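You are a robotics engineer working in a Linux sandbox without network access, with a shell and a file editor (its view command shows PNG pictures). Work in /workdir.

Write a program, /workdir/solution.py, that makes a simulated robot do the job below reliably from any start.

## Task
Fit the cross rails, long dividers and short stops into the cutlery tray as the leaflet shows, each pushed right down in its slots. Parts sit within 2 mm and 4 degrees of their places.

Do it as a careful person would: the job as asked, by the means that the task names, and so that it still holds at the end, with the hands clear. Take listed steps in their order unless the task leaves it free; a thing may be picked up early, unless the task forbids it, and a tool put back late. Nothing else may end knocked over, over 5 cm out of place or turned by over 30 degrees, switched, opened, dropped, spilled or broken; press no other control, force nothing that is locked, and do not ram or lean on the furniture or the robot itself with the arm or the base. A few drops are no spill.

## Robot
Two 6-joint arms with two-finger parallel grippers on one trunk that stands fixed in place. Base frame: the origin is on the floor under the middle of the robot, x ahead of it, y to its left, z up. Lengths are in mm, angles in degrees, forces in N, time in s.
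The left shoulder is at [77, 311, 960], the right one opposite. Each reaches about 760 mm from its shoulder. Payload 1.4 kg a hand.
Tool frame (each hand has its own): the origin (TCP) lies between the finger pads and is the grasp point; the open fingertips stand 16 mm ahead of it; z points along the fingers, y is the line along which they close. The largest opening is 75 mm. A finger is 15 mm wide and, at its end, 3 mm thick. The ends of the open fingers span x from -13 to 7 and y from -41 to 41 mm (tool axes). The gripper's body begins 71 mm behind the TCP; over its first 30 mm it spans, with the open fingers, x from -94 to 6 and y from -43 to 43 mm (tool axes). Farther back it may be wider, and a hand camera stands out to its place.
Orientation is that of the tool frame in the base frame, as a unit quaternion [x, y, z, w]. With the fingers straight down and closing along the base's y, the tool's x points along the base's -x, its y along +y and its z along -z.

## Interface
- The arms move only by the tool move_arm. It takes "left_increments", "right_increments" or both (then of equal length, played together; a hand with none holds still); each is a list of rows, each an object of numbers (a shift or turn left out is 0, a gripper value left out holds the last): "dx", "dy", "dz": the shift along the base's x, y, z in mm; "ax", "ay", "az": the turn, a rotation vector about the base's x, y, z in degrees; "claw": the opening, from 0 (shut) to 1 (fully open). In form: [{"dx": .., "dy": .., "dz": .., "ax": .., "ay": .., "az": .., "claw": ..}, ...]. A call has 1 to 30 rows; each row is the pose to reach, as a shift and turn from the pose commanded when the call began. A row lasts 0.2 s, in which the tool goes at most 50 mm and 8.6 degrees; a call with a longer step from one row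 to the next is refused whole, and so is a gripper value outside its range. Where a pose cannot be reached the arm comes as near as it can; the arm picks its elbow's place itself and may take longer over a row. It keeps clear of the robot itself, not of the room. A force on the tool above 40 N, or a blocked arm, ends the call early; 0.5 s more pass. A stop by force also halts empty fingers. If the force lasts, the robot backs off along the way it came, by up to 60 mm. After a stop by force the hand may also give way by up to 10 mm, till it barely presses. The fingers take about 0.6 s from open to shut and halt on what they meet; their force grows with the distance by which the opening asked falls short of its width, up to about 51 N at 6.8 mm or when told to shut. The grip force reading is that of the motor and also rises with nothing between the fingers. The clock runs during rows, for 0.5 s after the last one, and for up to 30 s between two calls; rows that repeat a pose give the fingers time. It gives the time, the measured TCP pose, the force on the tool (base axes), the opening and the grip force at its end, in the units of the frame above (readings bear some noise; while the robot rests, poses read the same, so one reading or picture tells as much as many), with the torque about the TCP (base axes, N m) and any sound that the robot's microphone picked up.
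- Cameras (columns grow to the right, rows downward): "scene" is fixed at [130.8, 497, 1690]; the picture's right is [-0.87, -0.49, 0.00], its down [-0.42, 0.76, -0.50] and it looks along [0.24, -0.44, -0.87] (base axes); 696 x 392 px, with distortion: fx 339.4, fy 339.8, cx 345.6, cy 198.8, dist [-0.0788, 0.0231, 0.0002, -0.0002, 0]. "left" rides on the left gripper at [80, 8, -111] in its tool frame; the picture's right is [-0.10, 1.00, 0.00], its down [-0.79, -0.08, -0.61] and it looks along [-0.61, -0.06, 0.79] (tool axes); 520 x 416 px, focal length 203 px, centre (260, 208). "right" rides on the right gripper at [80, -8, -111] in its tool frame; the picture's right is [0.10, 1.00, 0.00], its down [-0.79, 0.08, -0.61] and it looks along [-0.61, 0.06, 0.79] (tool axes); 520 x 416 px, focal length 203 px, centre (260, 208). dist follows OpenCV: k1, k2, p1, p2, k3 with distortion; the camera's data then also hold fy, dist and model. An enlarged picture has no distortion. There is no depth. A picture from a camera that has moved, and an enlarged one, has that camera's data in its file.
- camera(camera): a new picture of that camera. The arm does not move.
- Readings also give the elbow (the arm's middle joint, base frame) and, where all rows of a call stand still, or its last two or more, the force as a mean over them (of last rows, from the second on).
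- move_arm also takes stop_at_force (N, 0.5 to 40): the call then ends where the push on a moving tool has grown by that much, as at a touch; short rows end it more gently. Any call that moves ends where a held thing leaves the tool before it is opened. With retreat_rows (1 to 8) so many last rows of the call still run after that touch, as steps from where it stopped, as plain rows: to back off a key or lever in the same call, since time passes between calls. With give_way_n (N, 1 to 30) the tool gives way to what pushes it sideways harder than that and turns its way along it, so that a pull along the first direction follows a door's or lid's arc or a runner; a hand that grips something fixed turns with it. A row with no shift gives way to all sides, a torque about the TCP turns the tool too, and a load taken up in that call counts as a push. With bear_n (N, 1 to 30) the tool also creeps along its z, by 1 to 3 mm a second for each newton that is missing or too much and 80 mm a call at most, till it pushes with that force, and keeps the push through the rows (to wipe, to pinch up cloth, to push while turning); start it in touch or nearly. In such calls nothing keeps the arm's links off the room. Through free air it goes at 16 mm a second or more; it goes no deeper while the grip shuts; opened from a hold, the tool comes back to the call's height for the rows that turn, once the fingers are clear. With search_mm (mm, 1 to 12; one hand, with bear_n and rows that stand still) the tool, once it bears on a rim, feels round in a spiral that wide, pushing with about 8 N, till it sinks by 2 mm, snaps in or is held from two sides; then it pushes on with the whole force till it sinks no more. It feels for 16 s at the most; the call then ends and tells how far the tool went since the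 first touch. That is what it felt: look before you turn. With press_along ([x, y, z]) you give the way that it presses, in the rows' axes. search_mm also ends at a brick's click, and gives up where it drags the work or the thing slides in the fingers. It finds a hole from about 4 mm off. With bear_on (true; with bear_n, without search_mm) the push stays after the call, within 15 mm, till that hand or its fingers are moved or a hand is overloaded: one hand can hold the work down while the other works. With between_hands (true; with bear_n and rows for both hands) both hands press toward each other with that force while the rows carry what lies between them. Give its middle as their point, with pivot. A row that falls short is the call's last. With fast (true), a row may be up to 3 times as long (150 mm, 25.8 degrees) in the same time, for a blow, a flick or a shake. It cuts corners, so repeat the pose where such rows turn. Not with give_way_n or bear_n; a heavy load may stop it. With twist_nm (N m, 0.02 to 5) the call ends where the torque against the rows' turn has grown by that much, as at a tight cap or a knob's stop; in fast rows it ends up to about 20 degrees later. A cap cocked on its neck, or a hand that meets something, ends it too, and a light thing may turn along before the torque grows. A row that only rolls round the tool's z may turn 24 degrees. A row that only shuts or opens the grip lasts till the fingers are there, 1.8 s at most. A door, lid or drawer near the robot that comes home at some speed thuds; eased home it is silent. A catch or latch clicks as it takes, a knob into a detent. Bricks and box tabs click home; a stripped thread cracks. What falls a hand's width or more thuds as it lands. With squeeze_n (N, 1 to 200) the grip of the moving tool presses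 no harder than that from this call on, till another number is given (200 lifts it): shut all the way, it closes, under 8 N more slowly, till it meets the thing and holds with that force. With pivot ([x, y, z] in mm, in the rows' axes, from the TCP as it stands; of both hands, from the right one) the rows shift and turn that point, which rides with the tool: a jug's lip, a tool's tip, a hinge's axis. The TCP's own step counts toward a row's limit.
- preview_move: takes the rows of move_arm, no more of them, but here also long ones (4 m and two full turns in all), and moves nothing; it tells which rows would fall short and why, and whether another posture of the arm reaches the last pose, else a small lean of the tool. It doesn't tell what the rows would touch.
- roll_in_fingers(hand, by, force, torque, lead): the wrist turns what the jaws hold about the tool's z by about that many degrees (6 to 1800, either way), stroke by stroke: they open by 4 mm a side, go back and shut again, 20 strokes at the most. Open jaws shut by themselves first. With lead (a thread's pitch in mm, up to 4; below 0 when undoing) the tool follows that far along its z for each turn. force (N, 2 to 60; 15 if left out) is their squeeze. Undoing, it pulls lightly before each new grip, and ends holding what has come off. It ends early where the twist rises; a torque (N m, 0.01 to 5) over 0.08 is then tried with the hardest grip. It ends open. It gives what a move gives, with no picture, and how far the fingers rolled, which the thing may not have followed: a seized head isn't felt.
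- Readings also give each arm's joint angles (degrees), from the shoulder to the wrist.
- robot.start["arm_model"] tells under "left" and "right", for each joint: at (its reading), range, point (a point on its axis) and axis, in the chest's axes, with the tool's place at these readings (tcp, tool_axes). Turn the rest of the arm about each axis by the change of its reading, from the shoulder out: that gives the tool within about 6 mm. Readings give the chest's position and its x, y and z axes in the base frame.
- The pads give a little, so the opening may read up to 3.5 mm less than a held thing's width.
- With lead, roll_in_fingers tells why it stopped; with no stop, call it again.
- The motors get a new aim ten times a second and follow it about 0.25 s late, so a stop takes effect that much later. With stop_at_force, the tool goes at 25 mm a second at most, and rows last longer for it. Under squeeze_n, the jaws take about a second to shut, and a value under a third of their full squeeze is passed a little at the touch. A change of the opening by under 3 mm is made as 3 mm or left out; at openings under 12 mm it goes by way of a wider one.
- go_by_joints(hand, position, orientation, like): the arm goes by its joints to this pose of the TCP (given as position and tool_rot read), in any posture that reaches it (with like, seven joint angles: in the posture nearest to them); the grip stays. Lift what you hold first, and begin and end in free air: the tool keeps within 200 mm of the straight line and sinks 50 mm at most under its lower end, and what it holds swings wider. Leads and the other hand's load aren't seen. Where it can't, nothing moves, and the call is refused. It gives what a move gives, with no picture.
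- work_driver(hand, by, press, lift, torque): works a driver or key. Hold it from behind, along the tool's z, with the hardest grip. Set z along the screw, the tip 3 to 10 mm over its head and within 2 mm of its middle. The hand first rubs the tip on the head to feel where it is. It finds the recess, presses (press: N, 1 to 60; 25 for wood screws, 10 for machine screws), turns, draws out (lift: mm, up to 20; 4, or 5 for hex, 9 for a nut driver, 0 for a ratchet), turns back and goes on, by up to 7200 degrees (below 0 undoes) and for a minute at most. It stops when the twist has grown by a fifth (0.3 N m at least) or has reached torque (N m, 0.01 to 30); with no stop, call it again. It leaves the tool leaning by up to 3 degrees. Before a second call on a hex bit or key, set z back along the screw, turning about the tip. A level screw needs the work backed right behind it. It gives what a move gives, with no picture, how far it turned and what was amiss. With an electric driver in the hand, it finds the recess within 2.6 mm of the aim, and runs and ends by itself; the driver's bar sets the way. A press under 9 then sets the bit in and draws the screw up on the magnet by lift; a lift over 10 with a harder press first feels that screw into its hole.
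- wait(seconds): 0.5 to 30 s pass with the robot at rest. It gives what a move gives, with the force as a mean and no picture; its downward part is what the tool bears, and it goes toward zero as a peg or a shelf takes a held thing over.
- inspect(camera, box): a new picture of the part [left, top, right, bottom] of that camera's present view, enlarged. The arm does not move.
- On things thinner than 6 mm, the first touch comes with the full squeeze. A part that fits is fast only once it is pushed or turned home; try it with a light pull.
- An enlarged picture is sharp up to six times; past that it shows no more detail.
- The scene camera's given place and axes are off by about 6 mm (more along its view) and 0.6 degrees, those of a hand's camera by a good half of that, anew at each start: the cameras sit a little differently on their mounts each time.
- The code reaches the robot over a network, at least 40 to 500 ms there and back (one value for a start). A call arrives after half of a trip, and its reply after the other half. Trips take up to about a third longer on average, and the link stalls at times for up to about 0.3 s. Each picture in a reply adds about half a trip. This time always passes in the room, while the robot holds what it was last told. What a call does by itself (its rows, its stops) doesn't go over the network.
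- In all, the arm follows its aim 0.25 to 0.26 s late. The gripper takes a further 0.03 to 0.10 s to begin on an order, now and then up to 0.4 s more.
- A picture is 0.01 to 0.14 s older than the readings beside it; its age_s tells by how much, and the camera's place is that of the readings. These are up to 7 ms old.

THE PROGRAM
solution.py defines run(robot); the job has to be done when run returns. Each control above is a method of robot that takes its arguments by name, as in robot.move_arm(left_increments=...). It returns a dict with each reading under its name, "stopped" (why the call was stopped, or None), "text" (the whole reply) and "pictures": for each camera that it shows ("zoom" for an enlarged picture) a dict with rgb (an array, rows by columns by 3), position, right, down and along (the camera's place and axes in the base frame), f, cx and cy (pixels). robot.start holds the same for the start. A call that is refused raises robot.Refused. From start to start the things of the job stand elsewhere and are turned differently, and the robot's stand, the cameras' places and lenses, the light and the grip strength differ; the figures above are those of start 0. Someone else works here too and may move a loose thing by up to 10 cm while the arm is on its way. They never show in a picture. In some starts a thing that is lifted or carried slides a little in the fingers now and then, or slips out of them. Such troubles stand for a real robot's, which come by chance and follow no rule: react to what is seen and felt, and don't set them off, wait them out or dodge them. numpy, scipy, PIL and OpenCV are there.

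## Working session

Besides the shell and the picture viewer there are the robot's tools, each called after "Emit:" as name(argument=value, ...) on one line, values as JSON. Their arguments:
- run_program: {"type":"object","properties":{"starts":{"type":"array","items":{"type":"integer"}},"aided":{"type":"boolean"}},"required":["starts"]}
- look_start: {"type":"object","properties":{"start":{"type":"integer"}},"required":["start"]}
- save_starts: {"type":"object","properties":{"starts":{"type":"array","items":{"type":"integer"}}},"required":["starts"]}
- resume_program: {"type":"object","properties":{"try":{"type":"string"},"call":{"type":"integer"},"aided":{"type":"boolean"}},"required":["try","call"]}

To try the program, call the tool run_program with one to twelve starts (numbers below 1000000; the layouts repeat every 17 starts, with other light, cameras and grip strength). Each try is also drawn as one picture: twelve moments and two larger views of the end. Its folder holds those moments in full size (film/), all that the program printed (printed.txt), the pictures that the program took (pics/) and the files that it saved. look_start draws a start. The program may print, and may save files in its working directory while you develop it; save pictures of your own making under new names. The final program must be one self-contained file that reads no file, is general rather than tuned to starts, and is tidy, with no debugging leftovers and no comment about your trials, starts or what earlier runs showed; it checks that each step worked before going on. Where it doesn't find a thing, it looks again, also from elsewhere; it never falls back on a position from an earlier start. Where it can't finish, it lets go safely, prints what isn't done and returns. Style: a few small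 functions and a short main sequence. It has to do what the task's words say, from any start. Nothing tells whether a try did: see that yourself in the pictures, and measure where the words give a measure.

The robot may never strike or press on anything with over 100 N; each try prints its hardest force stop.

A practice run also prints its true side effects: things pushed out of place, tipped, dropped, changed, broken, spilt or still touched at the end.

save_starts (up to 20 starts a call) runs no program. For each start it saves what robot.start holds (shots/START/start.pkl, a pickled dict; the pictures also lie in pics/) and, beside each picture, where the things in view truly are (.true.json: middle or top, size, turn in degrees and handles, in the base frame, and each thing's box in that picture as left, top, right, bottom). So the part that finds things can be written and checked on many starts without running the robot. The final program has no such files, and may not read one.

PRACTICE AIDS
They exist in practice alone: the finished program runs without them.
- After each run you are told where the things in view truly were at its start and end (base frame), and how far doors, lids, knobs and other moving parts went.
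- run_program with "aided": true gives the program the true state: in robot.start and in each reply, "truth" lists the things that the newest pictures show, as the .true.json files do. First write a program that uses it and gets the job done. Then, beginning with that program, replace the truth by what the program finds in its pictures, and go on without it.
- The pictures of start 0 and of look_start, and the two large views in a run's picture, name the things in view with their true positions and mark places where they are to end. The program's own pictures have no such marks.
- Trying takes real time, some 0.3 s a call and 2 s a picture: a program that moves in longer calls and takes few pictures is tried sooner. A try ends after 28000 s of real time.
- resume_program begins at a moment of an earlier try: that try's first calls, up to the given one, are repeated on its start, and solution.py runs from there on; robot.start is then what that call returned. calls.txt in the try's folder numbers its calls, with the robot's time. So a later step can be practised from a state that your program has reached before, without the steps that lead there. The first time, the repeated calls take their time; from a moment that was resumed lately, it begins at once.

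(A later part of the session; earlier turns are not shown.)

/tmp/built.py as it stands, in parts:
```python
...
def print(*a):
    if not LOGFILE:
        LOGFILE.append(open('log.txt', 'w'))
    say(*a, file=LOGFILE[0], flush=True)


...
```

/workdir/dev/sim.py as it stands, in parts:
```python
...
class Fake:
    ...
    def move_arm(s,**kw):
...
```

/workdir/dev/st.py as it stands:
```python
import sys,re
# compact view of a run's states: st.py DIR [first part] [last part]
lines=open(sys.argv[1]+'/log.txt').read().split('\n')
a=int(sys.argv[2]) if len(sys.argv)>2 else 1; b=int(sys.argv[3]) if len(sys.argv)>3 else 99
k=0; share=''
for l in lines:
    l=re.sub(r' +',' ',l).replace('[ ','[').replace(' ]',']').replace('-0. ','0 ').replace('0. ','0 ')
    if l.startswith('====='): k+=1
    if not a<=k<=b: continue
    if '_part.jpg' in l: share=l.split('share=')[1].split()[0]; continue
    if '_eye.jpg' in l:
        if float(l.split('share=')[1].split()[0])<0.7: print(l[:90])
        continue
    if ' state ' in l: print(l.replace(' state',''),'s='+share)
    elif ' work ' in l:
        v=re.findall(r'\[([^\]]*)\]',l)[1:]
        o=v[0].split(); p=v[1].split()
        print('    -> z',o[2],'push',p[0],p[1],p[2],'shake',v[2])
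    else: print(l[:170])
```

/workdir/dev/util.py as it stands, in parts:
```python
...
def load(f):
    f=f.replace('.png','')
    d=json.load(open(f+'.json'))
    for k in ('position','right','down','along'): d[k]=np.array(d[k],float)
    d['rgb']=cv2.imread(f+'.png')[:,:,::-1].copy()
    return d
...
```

Emit:
run_program(starts=[0,1,13], aided=true)

```text
start 0: the program ran to its end; ended at 36 s after 20 calls; force stops 0; side effects: none; picture: runs/014_start0/film.png
truly, at the start (base frame, mm): cutlery tray middle [545.0, 35.0, 768.0], turned -90.0 degrees; cross rail middle [545.0, -120.0, 756.0], turned 0.0 degrees; cross rail middle [545.0, -160.0, 756.0], turned 0.0 degrees; long divider middle [545.0, -200.0, 770.0], turned -90.0 degrees; long divider middle [545.0, -240.0, 770.0], turned -90.0 degrees; long divider middle [545.0, -280.0, 770.0], turned -90.0 degrees; short stop middle [463.0, 207.0, 770.0], turned -90.0 degrees; short stop middle [518.0, 207.0, 770.0], turned -90.0 degrees; short stop middle [573.0, 207.0, 770.0], turned -90.0 degrees; short stop middle [628.0, 207.0, 770.0], turned -90.0 degrees; brown mailer front wall middle [408.0, 520.0, 741.0], turned to 0.0 degrees (shut 90.0, open 0.0); brown mailer right front ear middle [409.0, 410.0, 741.0], turned to -0.0 degrees (shut 90.0, open 0.0); brown mailer left front ear middle [409.0, 630.0, 741.0], turned to -0.0 degrees (shut 90.0, open 0.0); brown mailer middle [495.0, 520.0, 741.0], turned -90.0 degrees; brown mailer right outer wall middle [495.0, 401.0, 741.0], turned to -0.0 degrees (shut 90.0, open 0.0); brown mailer right wall top middle [495.0, 367.0, 741.0], turned to 0.0 degrees (shut 90.0, open 0.0)
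truly, at the end (base frame, mm): cutlery tray middle [545.0, 35.0, 768.0], turned -90.0 degrees; cross rail middle [545.0, -120.0, 756.0], turned 0.0 degrees; cross rail middle [545.0, -160.0, 756.0], turned 0.0 degrees; long divider middle [545.0, -200.0, 770.0], turned -90.0 degrees; long divider middle [545.0, -240.0, 770.0], turned -90.0 degrees; long divider middle [545.0, -280.0, 770.0], turned -90.0 degrees; short stop middle [463.0, 207.0, 770.0], turned -90.0 degrees; short stop middle [518.0, 207.0, 770.0], turned -90.0 degrees; short stop middle [573.0, 207.0, 770.0], turned -90.0 degrees; short stop middle [628.0, 207.0, 770.0], turned -90.0 degrees; brown mailer right front ear middle [409.0, 410.0, 741.0], turned to -0.0 degrees (shut 90.0, open 0.0); brown mailer front wall middle [408.0, 520.0, 741.0], turned to 0.0 degrees (shut 90.0, open 0.0); brown mailer right outer wall middle [495.0, 401.0, 741.0], turned to -0.0 degrees (shut 90.0, open 0.0); brown mailer right wall top middle [495.0, 367.0, 741.0], turned to 0.0 degrees (shut 90.0, open 0.0); brown mailer right inner wall middle [495.0, 334.0, 741.0], turned to 0.0 degrees (shut 90.0, open 0.0); brown mailer middle [495.0, 520.0, 741.0], turned -90.0 degrees
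truly, parts that move: brown mailer front wall turns from 90 (shut) to 0 (open) degrees: 0 at the start, 0 to 0 on the way, 0 at the end; brown mailer right front ear turns from 90 (shut) to 0 (open) degrees: -0 at the start, -0 to -0 on the way, -0 at the end; brown mailer left front ear turns from 90 (shut) to 0 (open) degrees: -0 at the start, -0 to -0 on the way, -0 at the end; brown mailer right outer wall turns from 90 (shut) to 0 (open) degrees: -0 at the start, -0 to -0 on the way, -0 at the end; brown mailer right wall top turns from 90 (shut) to 0 (open) degrees: 0 at the start, 0 to 0 on the way, 0 at the end; brown mailer right inner wall turns from 90 (shut) to 0 (open) degrees: 0 at the start, 0 to 0 on the way, 0 at the end; brown mailer right back ear turns from 90 (shut) to 0 (open) degrees: 0 at the start, 0 to 0 on the way, 0 at the end
.0], 'yaw': -90.0, 'tilt': 0, 'foot_top_z': [740.0, 796.0]}, {'name': 'cross rail', 'centre': [545.0, -120.0, 756.0], 'size': [207.0, 10.0, 22.0], 'yaw': 0.0, 'tilt': 0, 'foot_top_z': [745.0, 767.0]}, {'name': 'cross rail', 'centre': [545.0, -160.0, 756.0], 'size': [207.0, 10.0, 22.0], 'yaw': 0.0, 'tilt': 0, 'foot_top_z': [745.0, 767.0]}, {'name': 'long divider', 'centre': [545.0, -200.0, 770.0], 'size': [6.0, 287.0, 50.0], 'yaw': -90.0, 'tilt': 0, 'foot_top_z': [745.0, 795.0]}, {'name': 'long divider', 'centre': [545.0, -240.0, 770.0], 'size': [6.0, 287.0, 50.0], 'yaw': -90.0, 'tilt': 0, 'foot_top_z': [745.0, 795.0]}, {'name': 'long divider', 'centre': [545.0, -280.0, 770.0], 'size': [6.0, 287.0, 50.0], 'yaw': -90.0, 'tilt': 0, 'foot_top_z': [745.0, 795.0]}, {'name': 'short stop', 'centre': [463.0, 207.0, 770.0], 'size': [56.0, 6.0, 50.0], 'yaw': -90.0, 'tilt': 0, 'foot_top_z': [745.0, 795.0]}, {'name': 'short stop',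 'centre': [518.0, 207.0, 770.0], 'size': [56.0, 6.0, 50.0], 'yaw': -90.0, 'tilt': 0, 'foot_top_z': [745.0, 795.0]}, {'name': 'short stop', 'centre': [573.0, 207.0, 770.0], 'size': [56.0, 6.0, 50.0], 'yaw': -90.0, 'tilt': 0, 'foot_top_z': [745.0, 795.0]}, {'name': 'short stop', 'centre': [628.0, 207.0, 770.0], 'size': [56.0, 6.0, 50.0], 'yaw': -90.0, 'tilt': 0, 'foot_top_z': [745.0, 795.0]}, {'name': 'brown mailer right front ear', 'centre': [409.0, 410.0, 741.0], 'handles': [[413.0, 391.0, 741.0]], 'moves': 'turns', 'axis': [-1.0, 0.0, 0.0], 'pivot': [407.0, 435.0, 741.0], 'now': -0.0, 'shut_open': [90.0, 0.0]}, {'name': 'brown mailer front wall', 'centre': [408.0, 520.0, 741.0], 'moves': 'turns', 'axis': [0.0, 1.0, 0.0], 'pivot': [439.0, 520.0, 741.0], 'now': 0.0, 'shut_open': [90.0, 0.0]}, {'name': 'brown mailer right outer wall', 'centre': [495.0, 401.0, 741.0], 'moves': 'turns', 'axis': [-1.0, 0.0, 0.0], 'pivot': [495.0, 432.0, 741.0], 'now': -0.0, 'shut_open': [90.0, 0.0]}, {'name': 'brown mailer right wall top', 'centre': [495.0, 367.0, 741.0], 'moves': 'turns', 'axis': [-1.0, 0.0, 0.0], 'pivot': [495.0, 371.0, 741.0], 'now': 0.0, 'shut_open': [90.0, 0.0]}, {'name': 'brown mailer right inner wall', 'centre': [495.0, 334.0, 741.0], 'handles': [[495.0, 311.0, 741.0]], 'moves': 'turns', 'axis': [-1.0, 0.0, 0.0], 'pivot': [495.0, 364.0, 741.0], 'now': 0.0, 'shut_open': [90.0, 0.0]}, {'name': 'brown mailer', 'centre': [495.0, 520.0, 741.0], 'size': [176.0, 113.0, 3.0], 'yaw': -90.0, 'tilt': 0, 'foot_top_z': [740.0, 743.0]}], 'pictures': {}}

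start 1: the program ran to its end; ended at 34 s after 16 calls; force stops 0; side effects: none; picture: runs/014_start1/film.png
truly, at the start (base frame, mm): cutlery tray middle [345.0, -165.0, 768.0], turned -90.0 degrees; cross rail middle [345.0, -320.0, 756.0], turned 0.0 degrees; cross rail middle [345.0, -360.0, 756.0], turned 0.0 degrees; long divider middle [345.0, -400.0, 770.0], turned -90.0 degrees; long divider middle [345.0, -440.0, 770.0], turned -90.0 degrees; long divider middle [385.0, -504.0, 765.0], turned -89.0 degrees; short stop middle [263.0, 7.0, 770.0], turned -90.0 degrees; short stop middle [318.0, 7.0, 770.0], turned -90.0 degrees; short stop middle [373.0, 7.0, 770.0], turned -90.0 degrees; short stop middle [428.0, 7.0, 770.0], turned -90.0 degrees; brown mailer right inner wall middle [295.0, 134.0, 741.0], turned to 0.0 degrees (shut 90.0, open 0.0); brown mailer right wall top middle [295.0, 167.0, 741.0], turned to 0.0 degrees (shut 90.0, open 0.0); brown mailer right outer wall middle [295.0, 201.0, 741.0], turned to -0.0 degrees (shut 90.0, open 0.0); brown mailer right front ear middle [209.0, 210.0, 741.0], turned to -0.0 degrees (shut 90.0, open 0.0); brown mailer right back ear middle [381.0, 210.0, 741.0], turned to 0.0 degrees (shut 90.0, open 0.0); brown mailer right lid wing middle [468.0, 220.0, 741.0], turned to 0.0 degrees (shut 90.0, open 0.0)
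truly, at the end (base frame, mm): cutlery tray middle [345.0, -165.0, 768.0], turned -90.0 degrees; cross rail middle [345.0, -320.0, 756.0], turned 0.0 degrees; cross rail middle [345.0, -360.0, 756.0], turned 0.0 degrees; long divider middle [345.0, -400.0, 770.0], turned -90.0 degrees; long divider middle [345.0, -440.0, 770.0], turned -90.0 degrees; long divider middle [385.0, -504.0, 765.0], turned -89.0 degrees; short stop middle [263.0, 7.0, 770.0], turned -90.0 degrees; short stop middle [318.0, 7.0, 770.0], turned -90.0 degrees; short stop middle [373.0, 7.0, 770.0], turned -90.0 degrees; short stop middle [428.0, 7.0, 770.0], turned -90.0 degrees; brown mailer left outer wall middle [295.0, 439.0, 741.0], turned to -0.0 degrees (shut 90.0, open 0.0); brown mailer left front ear middle [209.0, 430.0, 741.0], turned to -0.0 degrees (shut 90.0, open 0.0); brown mailer left wall top middle [295.0, 473.0, 741.0], turned to 0.0 degrees (shut 90.0, open 0.0); brown mailer middle [295.0, 320.0, 741.0], turned -90.0 degrees; brown mailer left inner wall middle [295.0, 506.0, 741.0], turned to 0.0 degrees (shut 90.0, open 0.0); brown mailer front wall middle [208.0, 320.0, 741.0], turned to 0.0 degrees (shut 90.0, open 0.0)
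truly, parts that move: brown mailer right inner wall turns from 90 (shut) to 0 (open) degrees: 0 at the start, 0 to 0 on the way, 0 at the end; brown mailer right wall top turns from 90 (shut) to 0 (open) degrees: 0 at the start, 0 to 0 on the way, 0 at the end; brown mailer right outer wall turns from 90 (shut) to 0 (open) degrees: -0 at the start, -0 to -0 on the way, -0 at the end; brown mailer right front ear turns from 90 (shut) to 0 (open) degrees: -0 at the start, -0 to -0 on the way, -0 at the end; brown mailer right back ear turns from 90 (shut) to 0 (open) degrees: 0 at the start, 0 to 0 on the way, 0 at the end; brown mailer right lid wing turns from 90 (shut) to 0 (open) degrees: 0 at the start, 0 to 0 on the way, 0 at the end; brown mailer left outer wall turns from 90 (shut) to 0 (open) degrees: -0 at the start, -0 to -0 on the way, -0 at the end; brown mailer left inner wall turns from 90 (shut) to 0 (open) degrees: 0 at the start, 0 to 0 on the way, 0 at the end

start 13: the program ran to its end; ended at 33 s after 16 calls; force stops 0; side effects: none; picture: runs/014_start13/film.png
truly, at the start (base frame, mm): cutlery tray middle [396.0, 163.0, 768.0], turned -45.0 degrees; cross rail middle [506.0, 53.0, 756.0], turned 45.0 degrees; cross rail middle [534.0, 25.0, 756.0], turned 45.0 degrees; long divider middle [562.0, -3.0, 770.0], turned -45.0 degrees; long divider middle [590.0, -32.0, 770.0], turned -45.0 degrees; long divider middle [619.0, -60.0, 770.0], turned -45.0 degrees; short stop middle [216.0, 226.0, 770.0], turned -45.0 degrees; short stop middle [255.0, 265.0, 770.0], turned -45.0 degrees; short stop middle [294.0, 304.0, 770.0], turned -45.0 degrees; short stop middle [333.0, 343.0, 770.0], turned -45.0 degrees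; brown mailer right inner wall middle [149.0, 339.0, 741.0], turned to 0.0 degrees (shut 90.0, open 0.0); brown mailer right outer wall middle [102.0, 386.0, 741.0], turned to -0.0 degrees (shut 90.0, open 0.0); brown mailer right back ear middle [156.0, 453.0, 741.0], turned to 0.0 degrees (shut 90.0, open 0.0); brown mailer right lid wing middle [210.0, 522.0, 741.0], turned to 0.0 degrees (shut 90.0, open 0.0); cutlery tray leaflet middle [619.0, 380.0, 873.0], turned -30.0 degrees; brown mailer back wall middle [79.0, 532.0, 741.0], turned to -0.0 degrees (shut 90.0, open 0.0)
truly, at the end (base frame, mm): cutlery tray middle [396.0, 163.0, 768.0], turned -45.0 degrees; cross rail middle [506.0, 53.0, 756.0], turned 45.0 degrees; cross rail middle [534.0, 25.0, 756.0], turned 45.0 degrees; long divider middle [562.0, -3.0, 770.0], turned -45.0 degrees; long divider middle [590.0, -32.0, 770.0], turned -45.0 degrees; long divider middle [619.0, -60.0, 770.0], turned -45.0 degrees; short stop middle [216.0, 226.0, 770.0], turned -45.0 degrees; short stop middle [255.0, 265.0, 770.0], turned -45.0 degrees; short stop middle [294.0, 304.0, 770.0], turned -45.0 degrees; short stop middle [333.0, 343.0, 770.0], turned -45.0 degrees; brown mailer right lid wing middle [210.0, 522.0, 741.0], turned to 0.0 degrees (shut 90.0, open 0.0); brown mailer right back ear middle [156.0, 453.0, 741.0], turned to 0.0 degrees (shut 90.0, open 0.0); brown mailer right inner wall middle [149.0, 339.0, 741.0], turned to 0.0 degrees (shut 90.0, open 0.0); brown mailer right outer wall middle [102.0, 386.0, 741.0], turned to -0.0 degrees (shut 90.0, open 0.0); brown mailer lid middle [139.0, 592.0, 741.0], turned to -0.0 degrees (shut 90.0, open 0.0); brown mailer back wall middle [79.0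, 532.0, 741.0], turned to -0.0 degrees (shut 90.0, open 0.0)
truly, parts that move: brown mailer right inner wall turns from 90 (shut) to 0 (open) degrees: 0 at the start, 0 to 0 on the way, 0 at the end; brown mailer right outer wall turns from 90 (shut) to 0 (open) degrees: -0 at the start, -0 to -0 on the way, -0 at the end; brown mailer right back ear turns from 90 (shut) to 0 (open) degrees: 0 at the start, 0 to 0 on the way, 0 at the end; brown mailer right lid wing turns from 90 (shut) to 0 (open) degrees: 0 at the start, 0 to 0 on the way, 0 at the end; brown mailer back wall turns from 90 (shut) to 0 (open) degrees: -0 at the start, -0 to -0 on the way, -0 at the end; brown mailer lid turns from 90 (shut) to 0 (open) degrees: -0 at the start, -0 to -0 on the way, -0 at the end
```

```bash
cd /workdir && cut -c1-900 runs/014_start0/printed.txt; cat runs/014_start0/log.txt | cut -c1-200; python3 - <<'E'
import pickle,numpy as np,cv2
ims=[]
for s in (0,1,13):
    sh=pickle.load(open(f'/workdir/runs/014_start{s}/shots.pkl','rb'))
    ims.append(np.hstack([cv2.resize(x[1]['rgb'],(325,260)) for x in sh]))
cv2.imwrite('/tmp/m.png',np.vstack(ims)[:,:,::-1])
E
```

```text
['time: 35.2', 'right_position: [134.9, -211.0, 899.7]', 'right_tool_rot: [0.706, -0.703, -0.065, -0.062]', 'right_wrist_force: [2.0, 0.2, 2.0]', 'right_moment: [0.04, 0.02, 0.05]', 'right_gripper_width: 74.9', 'right_grasp_force: 0.1', 'right_joint angles: [53.6, -35.7, 0.0, 146.3, 61.2, 83.7, -36.1]', 'right_elbow: [-19.9, -408.0, 1174.1]', "right joints allow a turn about the tool's z of: [10.0, 0.0]"] None ['stopped', 'text', 'time', "right joints allow a turn about the tool's z of", 'chest position', 'chest axes', 'truth', 'pictures']
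[172.5, -215.7, 898.8]
{'stopped': None, 'text': "right hand would fall short: row 3, 4, 5, 6 (row 3: the arm would meet the robot's body; short by 21.0 mm and 0.0 degrees; no clear posture reaches the last pose from here)", 'right hand would fall short': "row 3, 4, 5, 6 (row 3: the arm would meet the robot's body; short by 21.0 mm and 0.0 degrees; no clear posture reaches the last pose from here)", 'truth': [{'name': 'cutlery tray', 'centre': [545.0, 35.0, 768.0], 'size': [220.0, 300.0, 56.0], 'yaw': -90.0, 'tilt': 0, 'foot_top_z': [740.0, 796.0]}, {'name': 'cross rail', 'centre': [545.0, -120.0, 756.0], 'size': [207.0, 10.0, 22.0], 'yaw': 0.0, 'tilt': 0, 'foot_top_z': [745.0, 767.0]}, {'name': 'cross rail', 'centre': [545.0, -160.0, 756.0], 'size': [207.0, 10.0, 22.0], 'yaw': 0.0, 'tilt': 0, 'foot_top_z': [745.0, 767.0]}, {'name': 'long divider', 'centre': [545.0, -200.0, 770.0], 'size': [6.0, 287.0, 50.0], 
left [ 11.5  -7.2  92.1  80.7  86.2 -13.3] [ 0.9 -0.6  0.3  0.2 -0.2  0.3]
left [38.3 25.5 46.7 86.4 93.  18.1] [ 0.4 -1.4 -0.2  0.  -0.3  0. ]
left [ 0.6 -8.1 92.8 80.3 92.9 10.2] [-1.5  1.  -0.5 -0.2  0.2 -0. ]
right [ 11.8  -7.1  91.9  80.6  86.5 -12.9] [ 0.7  0.   0.4 -0.  -0.2 -0.2]
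right [38.2 24.7 47.9 85.4 92.9 18. ] [ 0.4  1.3 -0.1 -0.3  0.1 -0.1]
right [ 0.2 -8.1 92.8 80.5 92.7  9.9] [-0.3 -0.2  0.4  0.  -0.1  0. ]
```

View /tmp/m.png

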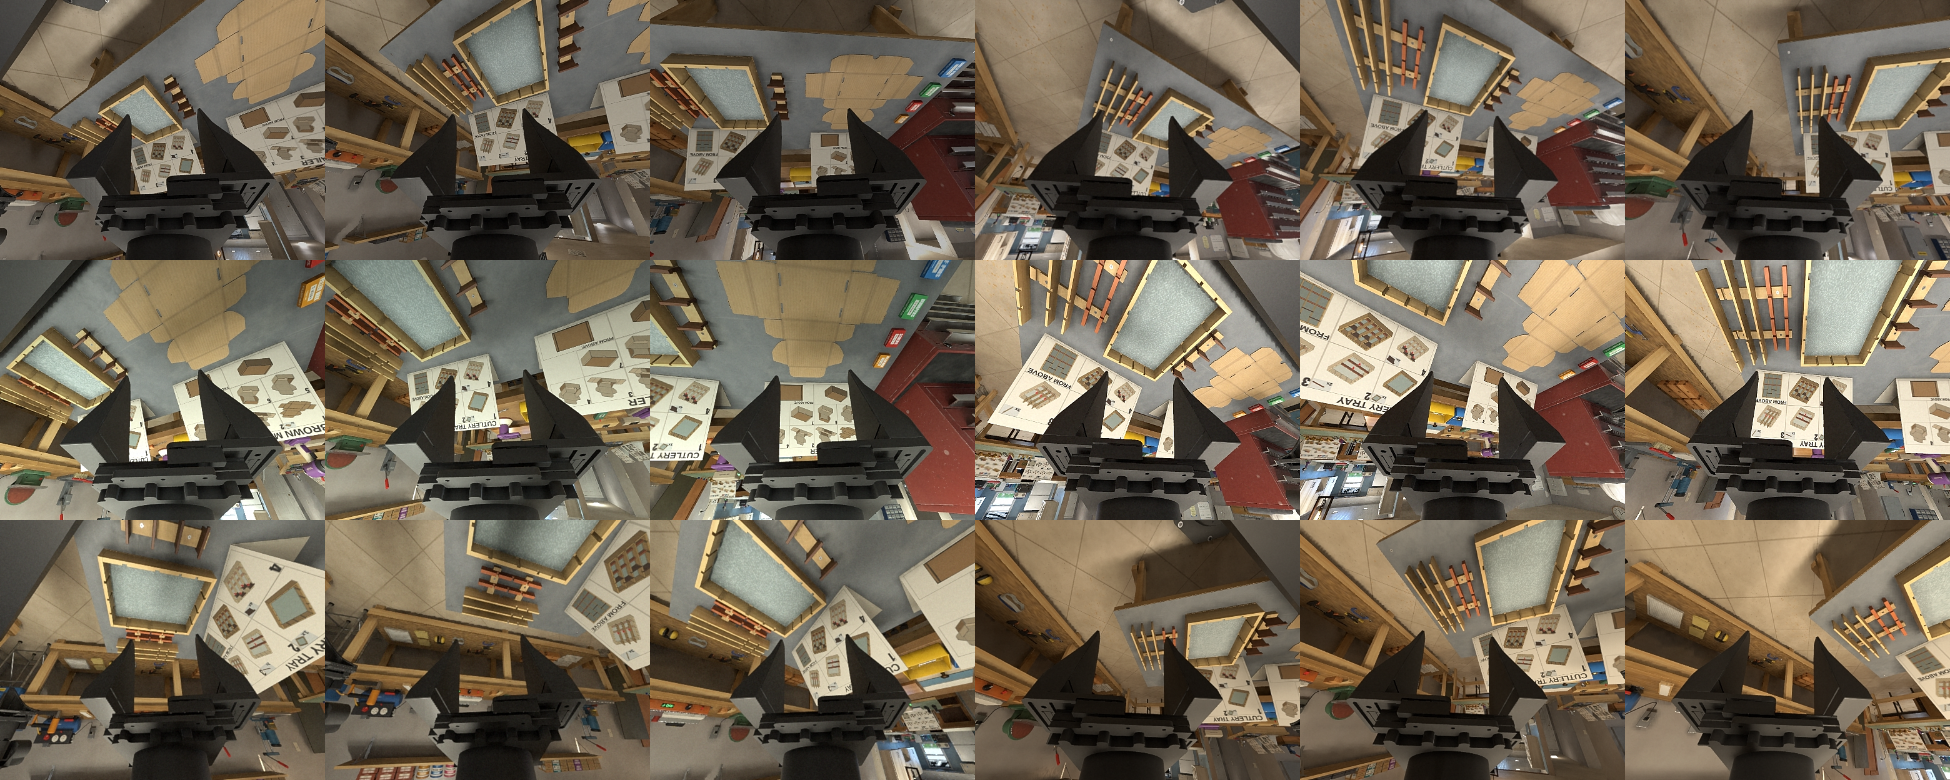

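```bash
cd /workdir/dev && cat > /workdir/solution.py <<'E'
def run(robot):
    def show(r):
        print([l for l in r['text'].split('\n') if not l.startswith(('left', 'chest', 'right_tool', 'right_mom', 'right_gr', 'right_el'))], r['stopped'])
    show(robot.move_arm(right_increments=[{'dy': 40 * i, 'dz': 10 * i} for i in range(1, 7)]))
    show(robot.move_arm(right_increments=[{'dx': -30 * i} for i in range(1, 9)]))
    show(robot.move_arm(right_increments=[{'dx': 40}] * 2))
    show(robot.move_arm(right_increments=[{'dz': 45 * i} for i in range(1, 12)]))
E
```

```text
(no output)
```

Emit:
run_program(starts=[0], aided=true)

```text
start 0: the program ran to its end; ended at 5 s after 4 calls; force stops 0; side effects: none; picture: runs/015_start0/film.png
truly, at the start (base frame, mm): cutlery tray middle [545.0, 35.0, 768.0], turned -90.0 degrees; cross rail middle [545.0, -120.0, 756.0], turned 0.0 degrees; cross rail middle [545.0, -160.0, 756.0], turned 0.0 degrees; long divider middle [545.0, -200.0, 770.0], turned -90.0 degrees; long divider middle [545.0, -240.0, 770.0], turned -90.0 degrees; long divider middle [545.0, -280.0, 770.0], turned -90.0 degrees; short stop middle [463.0, 207.0, 770.0], turned -90.0 degrees; short stop middle [518.0, 207.0, 770.0], turned -90.0 degrees; short stop middle [573.0, 207.0, 770.0], turned -90.0 degrees; short stop middle [628.0, 207.0, 770.0], turned -90.0 degrees; brown mailer front wall middle [408.0, 520.0, 741.0], turned to 0.0 degrees (shut 90.0, open 0.0); brown mailer right front ear middle [409.0, 410.0, 741.0], turned to -0.0 degrees (shut 90.0, open 0.0); brown mailer left front ear middle [409.0, 630.0, 741.0], turned to -0.0 degrees (shut 90.0, open 0.0); brown mailer middle [495.0, 520.0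, 741.0], turned -90.0 degrees; brown mailer right outer wall middle [495.0, 401.0, 741.0], turned to -0.0 degrees (shut 90.0, open 0.0); brown mailer right wall top middle [495.0, 367.0, 741.0], turned to 0.0 degrees (shut 90.0, open 0.0)
truly, at the end (base frame, mm): cutlery tray middle [545.0, 35.0, 768.0], turned -90.0 degrees; cross rail middle [545.0, -120.0, 756.0], turned 0.0 degrees; cross rail middle [545.0, -160.0, 756.0], turned 0.0 degrees; long divider middle [545.0, -200.0, 770.0], turned -90.0 degrees; long divider middle [545.0, -240.0, 770.0], turned -90.0 degrees; long divider middle [545.0, -280.0, 770.0], turned -90.0 degrees; short stop middle [463.0, 207.0, 770.0], turned -90.0 degrees; short stop middle [518.0, 207.0, 770.0], turned -90.0 degrees; short stop middle [573.0, 207.0, 770.0], turned -90.0 degrees; short stop middle [628.0, 207.0, 770.0], turned -90.0 degrees; brown mailer front wall middle [408.0, 520.0, 741.0], turned to 0.0 degrees (shut 90.0, open 0.0); brown mailer right front ear middle [409.0, 410.0, 741.0], turned to -0.0 degrees (shut 90.0, open 0.0); brown mailer left front ear middle [409.0, 630.0, 741.0], turned to -0.0 degrees (shut 90.0, open 0.0); brown mailer middle [495.0, 520.0, 741.0], turned -90.0 degrees; brown mailer right outer wall middle [495.0, 401.0, 741.0], turned to -0.0 degrees (shut 90.0, open 0.0); brown mailer right wall top middle [495.0, 367.0, 741.0], turned to 0.0 degrees (shut 90.0, open 0.0)
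truly, parts that move: brown mailer front wall turns from 90 (shut) to 0 (open) degrees: 0 at the start, 0 to 0 on the way, 0 at the end; brown mailer right front ear turns from 90 (shut) to 0 (open) degrees: -0 at the start, -0 to -0 on the way, -0 at the end; brown mailer left front ear turns from 90 (shut) to 0 (open) degrees: -0 at the start, -0 to -0 on the way, -0 at the end; brown mailer right outer wall turns from 90 (shut) to 0 (open) degrees: -0 at the start, -0 to -0 on the way, -0 at the end; brown mailer right wall top turns from 90 (shut) to 0 (open) degrees: 0 at the start, 0 to 0 on the way, 0 at the end
['time: 1.8', 'right_position: [266.0, -217.0, 1026.7]', 'right_wrist_force: [-1.4, -1.0, -1.4]', 'right_joint angles: [18.3, -1.0, 0.0, 95.0, 86.1, 90.0, 18.4]', "right joints allow a turn about the tool's z of: [90.0, -130.0]"] None
['time: 3.0', 'right_position: [208.6, -216.4, 1026.9]', 'right_wrist_force: [0.9, 0.0, -0.1]', 'right_joint angles: [23.5, -12.4, 0.0, 104.9, 87.7, 90.1, 23.7]', 'right hand out of reach, approached as far as the arm can: row 3 (row 3: joint 4 at its end (1 is at the shoulder); short by 30.0 mm and 0.0 degrees)', "right joints allow a turn about the tool's z of: [20.0, -70.0]"] None
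['time: 4.0', 'right_position: [242.6, -216.2, 1025.7]', 'right_wrist_force: [-1.4, 0.0, -1.0]', 'right_joint angles: [20.4, -5.4, 0.0, 99.4, 86.5, 90.2, 20.6]', "right joints allow a turn about the tool's z of: [70.0, -120.0]"] None
['time: 4.8', 'right_position: [244.5, -215.0, 1032.3]', 'right_wrist_force: [0.9, -0.3, 0.7]', 'right_joint angles: [20.5, -5.0, 0.0, 97.5, 87.7, 90.1, 20.5]', 'right hand out of reach, approached as far as the arm can: row 1 (row 1: joint 4 at its end (1 is at the shoulder); short by 39.0 mm and 0.0 degrees)', "right joints allow a turn about the tool's z of: [30.0, -80.0]"] None
```

```bash
cd /workdir && python3 - <<'E'
import re,glob,numpy as np
for d in sorted(glob.glob('runs/01[23]_*')):
    import os
    f=d+'/log.txt' if os.path.exists(d+'/log.txt') else d+'/printed.txt'
    out=[];first=None;n=0;cur=None;rows=[]
    for l in open(f):
        if l.startswith('====='):
            cur=dict(name=l.split()[2][:4]+l.split('width ')[1].split('.')[0],slips=[],n=0,call=None); rows.append(cur)
        m=re.search(r'slip=\[([^\]]*)\]',l)
        if m and cur: cur['slips'].append(np.array(m.group(1).split(),float)[[0,2,4]])
    print(d[5:], ' | '.join('%s n%d %s>%s'%(r['name'],len(r['slips']),np.round(r['slips'][0]).astype(int),np.round(r['slips'][-1]).astype(int)) for r in rows if r['slips']).replace('[ ','[').replace('  ',' '))
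E
```

```text
012_start0 rail10 n7 [0 -1 0]>[0 0 -1] | rail10 n5 [1 -1 0]>[1 1 -2] | divi6 n5 [1 -2 0]>[1 -2 0] | divi6 n5 [1 -1 0]>[2 -2 0] | divi6 n5 [1 -2 0]>[1 -2 0] | stop56 n7 [0 -2 0]>[0 -4 7] | stop56 n5 [-1 0 1]>[-1 0 1] | stop56 n30 [-2 -2 0]>[-2 -2 0]
012_start1 rail10 n9 [-1 -1 0]>[-1 0 0] | rail10 n8 [0 -1 0]>[0 0 0] | divi6 n7 [1 -1 0]>[1 -1 0] | divi6 n7 [-1 -2 0]>[-1 -2 0] | divi6 n6 [-1 -1 0]>[-1 -1 0] | stop6 n8 [0 -3 0]>[0 9 2] | stop6 n9 [0 -2 -1]>[0 -2 -1] | stop6 n6 [0 -2 0]>[-1 5 8] | stop6 n7 [1 -2 -1]>[-1 0 -5]
012_start5 rail10 n7 [0 -2 0]>[0 -2 0] | rail10 n7 [1 -1 0]>[1 -1 0] | divi6 n5 [0 -1 3]>[0 -1 3] | divi6 n6 [-1 -1 0]>[-1 -1 0] | divi6 n5 [-1 -2 1]>[0 -2 0] | stop6 n8 [-1 -6 3]>[1 0 8] | stop6 n6 [-1 -1 0]>[0 -1 0] | stop56 n6 [-1 -2 0]>[0 -3 0] | stop6 n7 [-1 -4 -1]>[-2 -4 -1]
013_start0 rail10 n6 [2 0 0]>[2 1 -1] | rail10 n6 [-2 -2 0]>[-2 0 0] | divi6 n5 [1 -2 1]>[0 -2 0] | divi6 n6 [3 -6 0]>[3 -6 0] | divi6 n8 [4 -6 0]>[4 -5 0] | stop56 n5 [-1 -1 0]>[-1 -1 -1] | stop6 n6 [-2 -4 0]>[-2 -4 0] | stop56 n5 [-1 -1 0]>[-1 -1 0] | stop6 n9 [-1 -2 0]>[-1 -2 0]
013_start13 rail10 n6 [0 -2 0]>[0 -1 -1] | rail10 n6 [0 -2 0]>[0 -1 0] | divi6 n7 [3 -6 0]>[3 -6 0] | divi6 n7 [0 -2 0]>[0 -2 0] | divi6 n7 [-2 -4 0]>[-2 -4 0] | stop6 n7 [0 -2 0]>[0 -2 -1] | stop6 n6 [2 -1 0]>[2 -1 0] | stop6 n6 [0 -2 0]>[0 -2 0] | stop6 n6 [-1 -2 0]>[-1 -2 0]
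013_start14 rail10 n7 [-1 -1 2]>[-2 0 1] | rail10 n5 [0 0 0]>[-1 1 0] | divi6 n7 [0 -1 5]>[1 -1 5] | divi6 n7 [2 -3 1]>[3 -4 0] | divi6 n7 [1 -2 0]>[1 -2 0] | stop6 n6 [-1 1 0]>[-2 1 0] | stop6 n18 [0 -2 0]>[ 5 -12  7]
013_start16 rail10 n9 [1 1 0]>[1 2 -1] | rail10 n6 [0 -1 0]>[0 0 0] | divi6 n6 [2 -4 0]>[2 -4 0] | divi6 n7 [3 -4 0]>[3 -4 0] | divi6 n7 [4 -3 0]>[4 -3 0] | stop6 n7 [-1 -1 1]>[-2 0 1] | stop6 n7 [-1 -2 0]>[-1 -2 0] | stop6 n9 [1 -1 0]>[0 -1 0] | stop6 n9 [1 -2 1]>[1 -1 2]
013_start2 rail10 n6 [1 -2 0]>[1 -1 0] | rail10 n6 [0 -1 0]>[0 -1 0] | divi6 n5 [1 -3 0]>[1 -3 0] | divi6 n7 [3 -5 0]>[3 -5 0] | divi6 n7 [3 -3 0]>[3 -4 0] | stop6 n9 [-6 4 -1]>[-6 5 0] | stop6 n6 [-2 -1 0]>[-2 -1 0] | stop56 n6 [-1 -2 0]>[-1 -4 0] | stop6 n6 [-2 -4 0]>[-2 -4 0]
013_start4 rail10 n6 [-1 -2 0]>[-1 -1 -1] | rail10 n6 [1 -1 1]>[1 0 1] | divi6 n6 [2 -2 4]>[2 -2 4] | divi6 n7 [3 -6 0]>[3 -6 0] | divi6 n5 [0 -2 2]>[0 -1 2] | stop6 n8 [-8 7 0]>[-9 9 1] | stop6 n18 [-1 -3 0]>[-2 -4 11] | stop56 n9 [-1 -2 -1]>[-1 -1 -1] | stop6 n28 [7 -9 -5]>[8 -9 -6]
013_start6 rail10 n10 [0 1 0]>[0 1 0] | rail10 n8 [1 0 0]>[1 0 0] | divi6 n9 [2 -2 0]>[3 -3 0] | divi6 n7 [-1 -2 0]>[0 -2 0] | divi6 n6 [4 -5 0]>[4 -5 0] | stop6 n14 [1 -4 0]>[3 -4 0] | stop6 n10 [0 -1 0]>[0 -1 0] | stop6 n29 [-2 0 0]>[-2 7 2]
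013_start7 rail10 n6 [0 -2 0]>[0 -1 0] | rail10 n7 [-2 3 0]>[-2 4 0] | divi6 n5 [1 -3 0]>[1 -3 0] | divi6 n7 [-2 -1 0]>[3 -4 0] | divi6 n8 [2 -3 0]>[2 -3 1] | stop6 n6 [-2 -3 0]>[-2 -2 0] | stop6 n7 [0 -1 0]>[0 -3 0] | stop56 n7 [0 -2 0]>[0 -3 0] | stop6 n7 [-2 1 0]>[-3 1 1]
```

```bash
cd /workdir && python3 dev/st.py runs/013_start4 6 6 | cut -c1-150 | head -9;python3 dev/st.py runs/013_start4 7 7 | cut -c1-150 | head -26; python3 dev/st.py runs/013_start4 9 9 | cut -c1-150 | head -14; python3 dev/st.py runs/013_start2 6 6 | cut -c1-150 | head -6; for s in 4 2; do grep -A4 '===== short' runs/013_start$s/log.txt | grep -v '^--' | cut -c1-110 | head -20; done
```

```text
===== short stop left cost 7.1 [95. 77.2] width 6.0 lean 40 28.0
[250] shut miss=[-0.8 0.5 -0.1 -0.2 0.1 -0.1] w=5.1
[253] post tool=[380.8 46.4 948.] heading=15.0 joints=[53.8 19.6 96. 25.9 116.4 31.1] cost=6.51 options=31
[256] x=-8.93 y=[1.8 0.9] h=[71.6 71.8] F=[-2.4 0.4 0.1] slip=[-8.1 -0.3 7.2 0.1 0.5 -0.] err=[-1.1 -0.4 -1.3 1.] s=0.89
[262] x=-2.53 y=[0.9 0.8] h=[53.2 53.3] F=[-0.2 1. -0.2] slip=[-8.1 -0.4 7.6 0 0.8 0.1] err=[-0.7 -0.8 -1.7 0.] s=0.8
[267] x=-0.24 y=[0.8 0.8] h=[53.9 54.1] F=[-0.4 0 -0.3] slip=[-8.1 -0.3 7.5 0 0.8 0.1] err=[-0.5 -0.9 -2. 0.] s=0.81
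    -> z 50 push 0 0 -2.5 shake 0 0 0
[271] x=0.96 y=[1.7 1.6] h=[48.1 48.6] F=[-1.2 -0.5 1.8] slip=[-8.2 -0.3 7.5 0.1 0.9 0.] err=[-0.4 -0.2 -1.7 0.] s=0.76
    -> z 50 push 0 0 -3 shake 1.2 0 0.
===== short stop left cost 3.8 [50 25.8] width 6.0 lean 30 28.0
[300] shut miss=[-1.1 0.2 -1.2 0 0 0.3] w=5.1
[303] post tool=[324. -37. 985.3] heading=30.0 joints=[49.1 -6.8 118.1 24.9 103.5 15.3] cost=7.31 options=31
[306] x=3.23 y=[-1.9 -1.6] h=[75.9 75.8] F=[-2.5 1. -0.2] slip=[-1.1 -0.3 -3.2 0.1 -0.1 0.] err=[-0.1 -0.4 -1.1 1.] s=0.73
[310] x=0.36 y=[-0.3 -0.3] h=[54.9 55.] F=[0.3 -1.1 0.6] slip=[-1.5 -0.3 -3.2 0.1 -0.2 -0.] err=[-1. 0.2 -1.1 1.] s=0.75
    -> z 50 push 0 0 -2.5 shake 0 0 0
[314] x=3.41 y=[1.1 1.1] h=[44.6 45.5] F=[0 0.3 -0.3] slip=[-1.3 -0.5 -3.3 0.1 -0.2 -0.] err=[-0.4 -0.5 -0.9 1.] s=0.48
[321] x=-5.15 y=[-0.2 -0.3] h=[33.7 32.8] F=[-3.4 0.9 10.5] slip=[-1.3 0 -3.3 0 -0.2 -0.] err=[-4.1 -0.9 -2.8 11.] s=0.28
[328] x=-6.81 y=[-0.9 -1.6] h=[25.3 24.6] F=[-2.8 1.4 7.3] slip=[-1.3 0 -3.3 0 -0.2 0.] err=[-3.9 0.4 -2. 12.] s=0.31
[335] x=-6.85 y=[-1.1 -1.4] h=[25.3 24.1] F=[-2.1 -1.2 7.1] slip=[-1.3 0 -3.3 0 -0.2 -0.] err=[-2.7 0.4 -2.3 11.] s=0.32
    -> z 12. push 0 0 -2.5 shake 0 0 0
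[339] x=-6.92 y=[-1.2 -1.3] h=[25. 23.3] F=[-3.2 2.2 4.2] slip=[-1.3 0 -3.3 0 -0.2 -0.] err=[-2.5 0.4 -1.9 11.] s=0.25
[342] d238_eye.jpg share=0.34 moved=[0 0 0 0 0 0.]
[342] x=-10.73 y=[2.3 0.2] h=[37.6 37.5] F=[-0.6 -0.5 -6.1] slip=[-1.3 0 -3.3 0 -0.2 -0.] err=[-5.4 1.6 -0.5 13.] s=0.16
[349] d242_eye.jpg share=0.2 moved=[0 0 0 0 0 -0.]
[349] x=-8.7 y=[1.5 -0.1] h=[44.8 45.6] F=[-1.4 0.6 -7.3] slip=[-1.3 0 -3.3 0 -0.2 0.] err=[-5.1 -0.3 -2.8 13.] s=0.27
[356] x=4.16 y=[-4.5 -6.5] h=[51.3 63.] F=[-0.2 -0.9 0.] slip=[-1.7 -0.2 -5.4 0 11.5 0.] err=[2.3 -0.1 -1.4 12.] s=0.42
[360] x=-1.9 y=[0.1 -0.] h=[55.4 55.1] F=[-1.4 1.2 -0.5] slip=[-2.7 -0.2 -4.5 0.1 11.2 -0.] err=[0.9 0.3 -1.7 1.] s=0.81
    -> z 50 push 0 0 -2.5 shake 0 0 0
[364] x=1.33 y=[1.4 1.4] h=[44.8 45.1] F=[-1.8 -0.7 0.] slip=[-2.9 -0.4 -4.4 0.1 11.2 -0.] err=[0.7 0.1 -1. 1.] s=0.85
[370] x=1.01 y=[-0.4 -0.3] h=[16.4 16.2] F=[-0.6 0.3 -0.3] slip=[-2.5 -0.1 -4.7 0 11.2 -0.] err=[0.8 0.2 -1.7 0.] s=0.52
[376] x=1.31 y=[-1. -0.6] h=[16.9 17.] F=[-0.4 0.4 0.5] slip=[-2.5 0 -4.7 0 11.2 0.] err=[1. -0.3 -1.1 0.] s=0.38
[380] x=0.73 y=[0.1 0.1] h=[15.4 15.5] F=[1.6 -0.3 -0.2] slip=[-2.4 -0.1 -4.5 0 11.2 -0.] err=[1.4 0.6 -1.5 1.] s=0.47
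    -> z 12. push 0 0 -2.5 shake 0 0 0
[384] x=1.1 y=[0.2 0.1] h=[10.2 10.4] F=[0.3 1.1 1.4] slip=[-2.4 0 -4.5 0 11.2 -0.] err=[0.6 -0.1 -1.7 1.] s=0.29
    -> z 12. push 0 0 -3 shake 0 1.5 120.
===== short stop left cost 10.3 [50 -77.2] width 6.0 lean 45 28.0
[472] shut miss=[0.1 -0.5 0.6 0.1 -0.2 -0.2] w=5.1
[475] post tool=[344.9 -96.3 983.1] heading=45.0 joints=[32.3 -12.5 123.7 24.1 81.2 -7.4] cost=6.6 options=34
[478] x=11.96 y=[-4. -4.] h=[73.7 69.2] F=[-0.6 0.6 -0.9] slip=[6.9 -0.2 -9.2 0.1 -5.4 0.] err=[0.7 -0.6 -1.6 6.] s=0.91
[483] x=-0.46 y=[-0.6 -0.5] h=[56.6 56.1] F=[-1.2 0 -0.5] slip=[6.7 -0.2 -8.6 0.1 -5.6 -0.] err=[0.2 -0.7 -1.7 1.] s=0.69
    -> z 50 push 0 0 -2.5 shake 0 0 0
[487] x=1.19 y=[3.5 3.5] h=[43.3 44.1] F=[-0.3 0.6 0.] slip=[7.1 -0.3 -8.8 0.1 -5.6 -0.] err=[0.7 -0.9 -1.3 0.] s=0.54
[491] x=0.52 y=[0.9 1.] h=[17.7 17.9] F=[0 1.3 1.] slip=[7.8 0.1 -9.2 0 -5.6 0.] err=[1.6 -1.2 -2.2 1.] s=0.54
    -> z 12. push 0 0 -2.5 shake 0 0 0
[495] x=1.45 y=[0.4 0.6] h=[17. 17.1] F=[-0.7 -0.2 5.4] slip=[7.8 0 -9.3 0 -5.6 -0.] err=[1.7 -0.7 -1.9 1.] s=0.5
    -> z 12. push 0 0 -3 shake 0 1.5 120.
[498] x=1.76 y=[0 0.2] h=[16.8 16.7] F=[0.7 0.2 3.5] slip=[7.8 -0.1 -9.3 0 -5.6 -0.] err=[1. -2.1 -1.2 1.] s=0.57
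    -> z 12. push 0 0 -3 shake 0 1.9 150.
[501] x=1.72 y=[-0.2 -0.1] h=[16.9 16.6] F=[-1.4 2.3 4.6] slip=[7.8 0 -9.4 0 -5.7 -0.] err=[1.1 -1.3 -1.3 1.] s=0.63
===== short stop left cost 6.5 [95. 77.2] width 6.0 lean 40 28.0
[227] shut miss=[-1.2 1.4 0.3 -0.3 0 0.3] w=5.0
[230] post tool=[331.2 29.9 982.1] heading=15.0 joints=[58.4 10.1 99.8 33.8 118.5 32.2] cost=6.69 options=32
[233] x=-5.2 y=[2.8 2.9] h=[72.2 71.1] F=[-1.5 0.7 0.2] slip=[-6. -0.1 4.3 0.1 -0.9 0.] err=[0.5 -0.3 -0.4 1.] s=0.8
[237] x=-1.82 y=[0.5 0.2] h=[53.6 53.8] F=[-1.4 -0.1 0.3] slip=[-5.9 -0.1 4.7 0 -0.7 0.1] err=[0.3 -0.6 -0.3 0.] s=0.77
[240] x=-0.72 y=[0.6 0.2] h=[54.7 55.] F=[-2.1 0.1 0.5] slip=[-5.9 -0.1 4.8 0 -0.7 0.1] err=[0.4 -0.5 -0.1 0.] s=0.75
===== short stop left cost 7.1 [95.  77.2] width 6.0 lean 40 28.0
[245] d167_eye.jpg share=0.9 moved=[-1.  -2.1 -0.4 -0.2 -0.1 -0.5]
[245] d168_part.jpg share=0.65 moved=[-8.4 -3.6 -0.  -0.1 -0.  -2.3]
[247] d169_part.jpg share=0.65 moved=[ 0.3 -0.4  0.3 -0.   0.  -0.1]
[250] shut miss=[-0.8  0.5 -0.1 -0.2  0.1 -0.1] w=5.1
===== short stop left cost 3.8 [50.  25.8] width 6.0 lean 30 28.0
[294] d206_eye.jpg share=0.93 moved=[ 3.5  0.   0.   0.1 -0.1 -0.2]
[294] d207_part.jpg share=0.78 moved=[ 0.3  0.  -0.4  0.  -0.  -0.3]
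[296] d208_part.jpg share=0.57 moved=[ 0.1  0.5  0.2  0.1 -0.   0.5]
[300] shut miss=[-1.1  0.2 -1.2 -0.  -0.   0.3] w=5.1
===== short stop left cost 11.0 [ 95.  -25.8] width 56.0 lean 40 75
[399] d285_eye.jpg share=0.85 moved=[-0.1 -4.8 -0.4 -0.8 -0.2 -0.7]
[399] d286_part.jpg share=0.84 moved=[ 2.2 -0.1 -0.2  0.  -0.1 -0. ]
[401] d287_part.jpg share=0.85 moved=[ 0.4 -0.1  0.1  0.   0.  -0.1]
[404] shut miss=[-0.1  0.1 -0.5  0.1 -0.1  0.1] w=55.2
===== short stop left cost 10.3 [ 50.  -77.2] width 6.0 lean 45 28.0
[465] d332_eye.jpg share=0.83 moved=[ 3.2 -0.6 -2.5 -0.3  0.2  0.1]
[465] d333_part.jpg share=0.7 moved=[ 0.5 -0.7 -0.1 -0.1 -0.  -0.2]
[467] d334_part.jpg share=0.5 moved=[-0.2  0.3 -0.1 -0.1 -0.  -0.3]
[472] shut miss=[ 0.1 -0.5  0.6  0.1 -0.2 -0.2] w=5.1
===== short stop left cost 6.5 [95.  77.2] width 6.0 lean 40 28.0
[219] d168_eye.jpg share=0.91 moved=[-0.9 -0.3 -0.6 -0.6  0.1 -0.2]
[219] d169_part.jpg share=0.58 moved=[-2.5 -1.4  0.8  0.   0.1  2.2]
[221] d170_part.jpg share=0.53 moved=[-4.5 -0.1 -0.3 -0.1 -0.  -0.3]
[227] shut miss=[-1.2  1.4  0.3 -0.3  0.   0.3] w=5.0
===== short stop left cost 3.5 [50.  25.8] width 6.0 lean 25 28.0
[274] d211_eye.jpg share=0.94 moved=[ 1.9 -1.4  0.4 -0.3 -0.1 -0. ]
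[274] d212_part.jpg share=0.72 moved=[ 0.8 -0.8 -0.1  0.  -0.  -0.3]
[276] d213_part.jpg share=0.63 moved=[ 0.1 -0.6  0.1  0.  -0.  -0.2]
[279] shut miss=[-0.3  0.2 -0.1  0.  -0.1 -0. ] w=5.0
===== short stop left cost 11.0 [ 95.  -25.8] width 56.0 lean 40 75
[318] d242_eye.jpg share=0.93 moved=[ 2.  -1.1  0.  -0.4  0.1 -0.6]
[318] d243_part.jpg share=0.85 moved=[-1.   0.8 -0.6  0.  -0.  -0.1]
[320] d244_part.jpg share=0.8 moved=[ 0.7 -0.9  0.2 -0.   0.   0.1]
[324] shut miss=[-0.6 -0.7 -1.1  0.2 -0.2  0.1] w=55.2
===== short stop right cost 4.5 [ 50.  -77.2] width 6.0 lean 35 28.0
[368] d277_eye.jpg share=0.98 moved=[ 3.5 -2.5 -1.7 -0.1 -0.2  0.1]
[368] d278_part.jpg share=0.88 moved=[ 0.1  0.9 -0.5  0.1  0.   1.6]
[370] d279_part.jpg share=0.8 moved=[ 0.2 -0.6 -0.1  0.  -0.  -1. ]
[373] shut miss=[-2.  -0.2 -2.5  0.   0.2  0.1] w=5.0
```

```bash
cd /workdir && python3 - <<'E'
import cv2,numpy as np
fs=['runs/013_start4/d168_part.jpg','runs/013_start4/d169_part.jpg','runs/013_start4/d334_part.jpg','runs/013_start2/d170_part.jpg']
ims=[]
for f in fs:
    im=cv2.imread(f); ims.append(cv2.resize(im[90:330,270:510],None,fx=2,fy=2,interpolation=cv2.INTER_CUBIC))
cv2.imwrite('/tmp/m.png',np.hstack(ims))
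E
```

```text
(no output)
```

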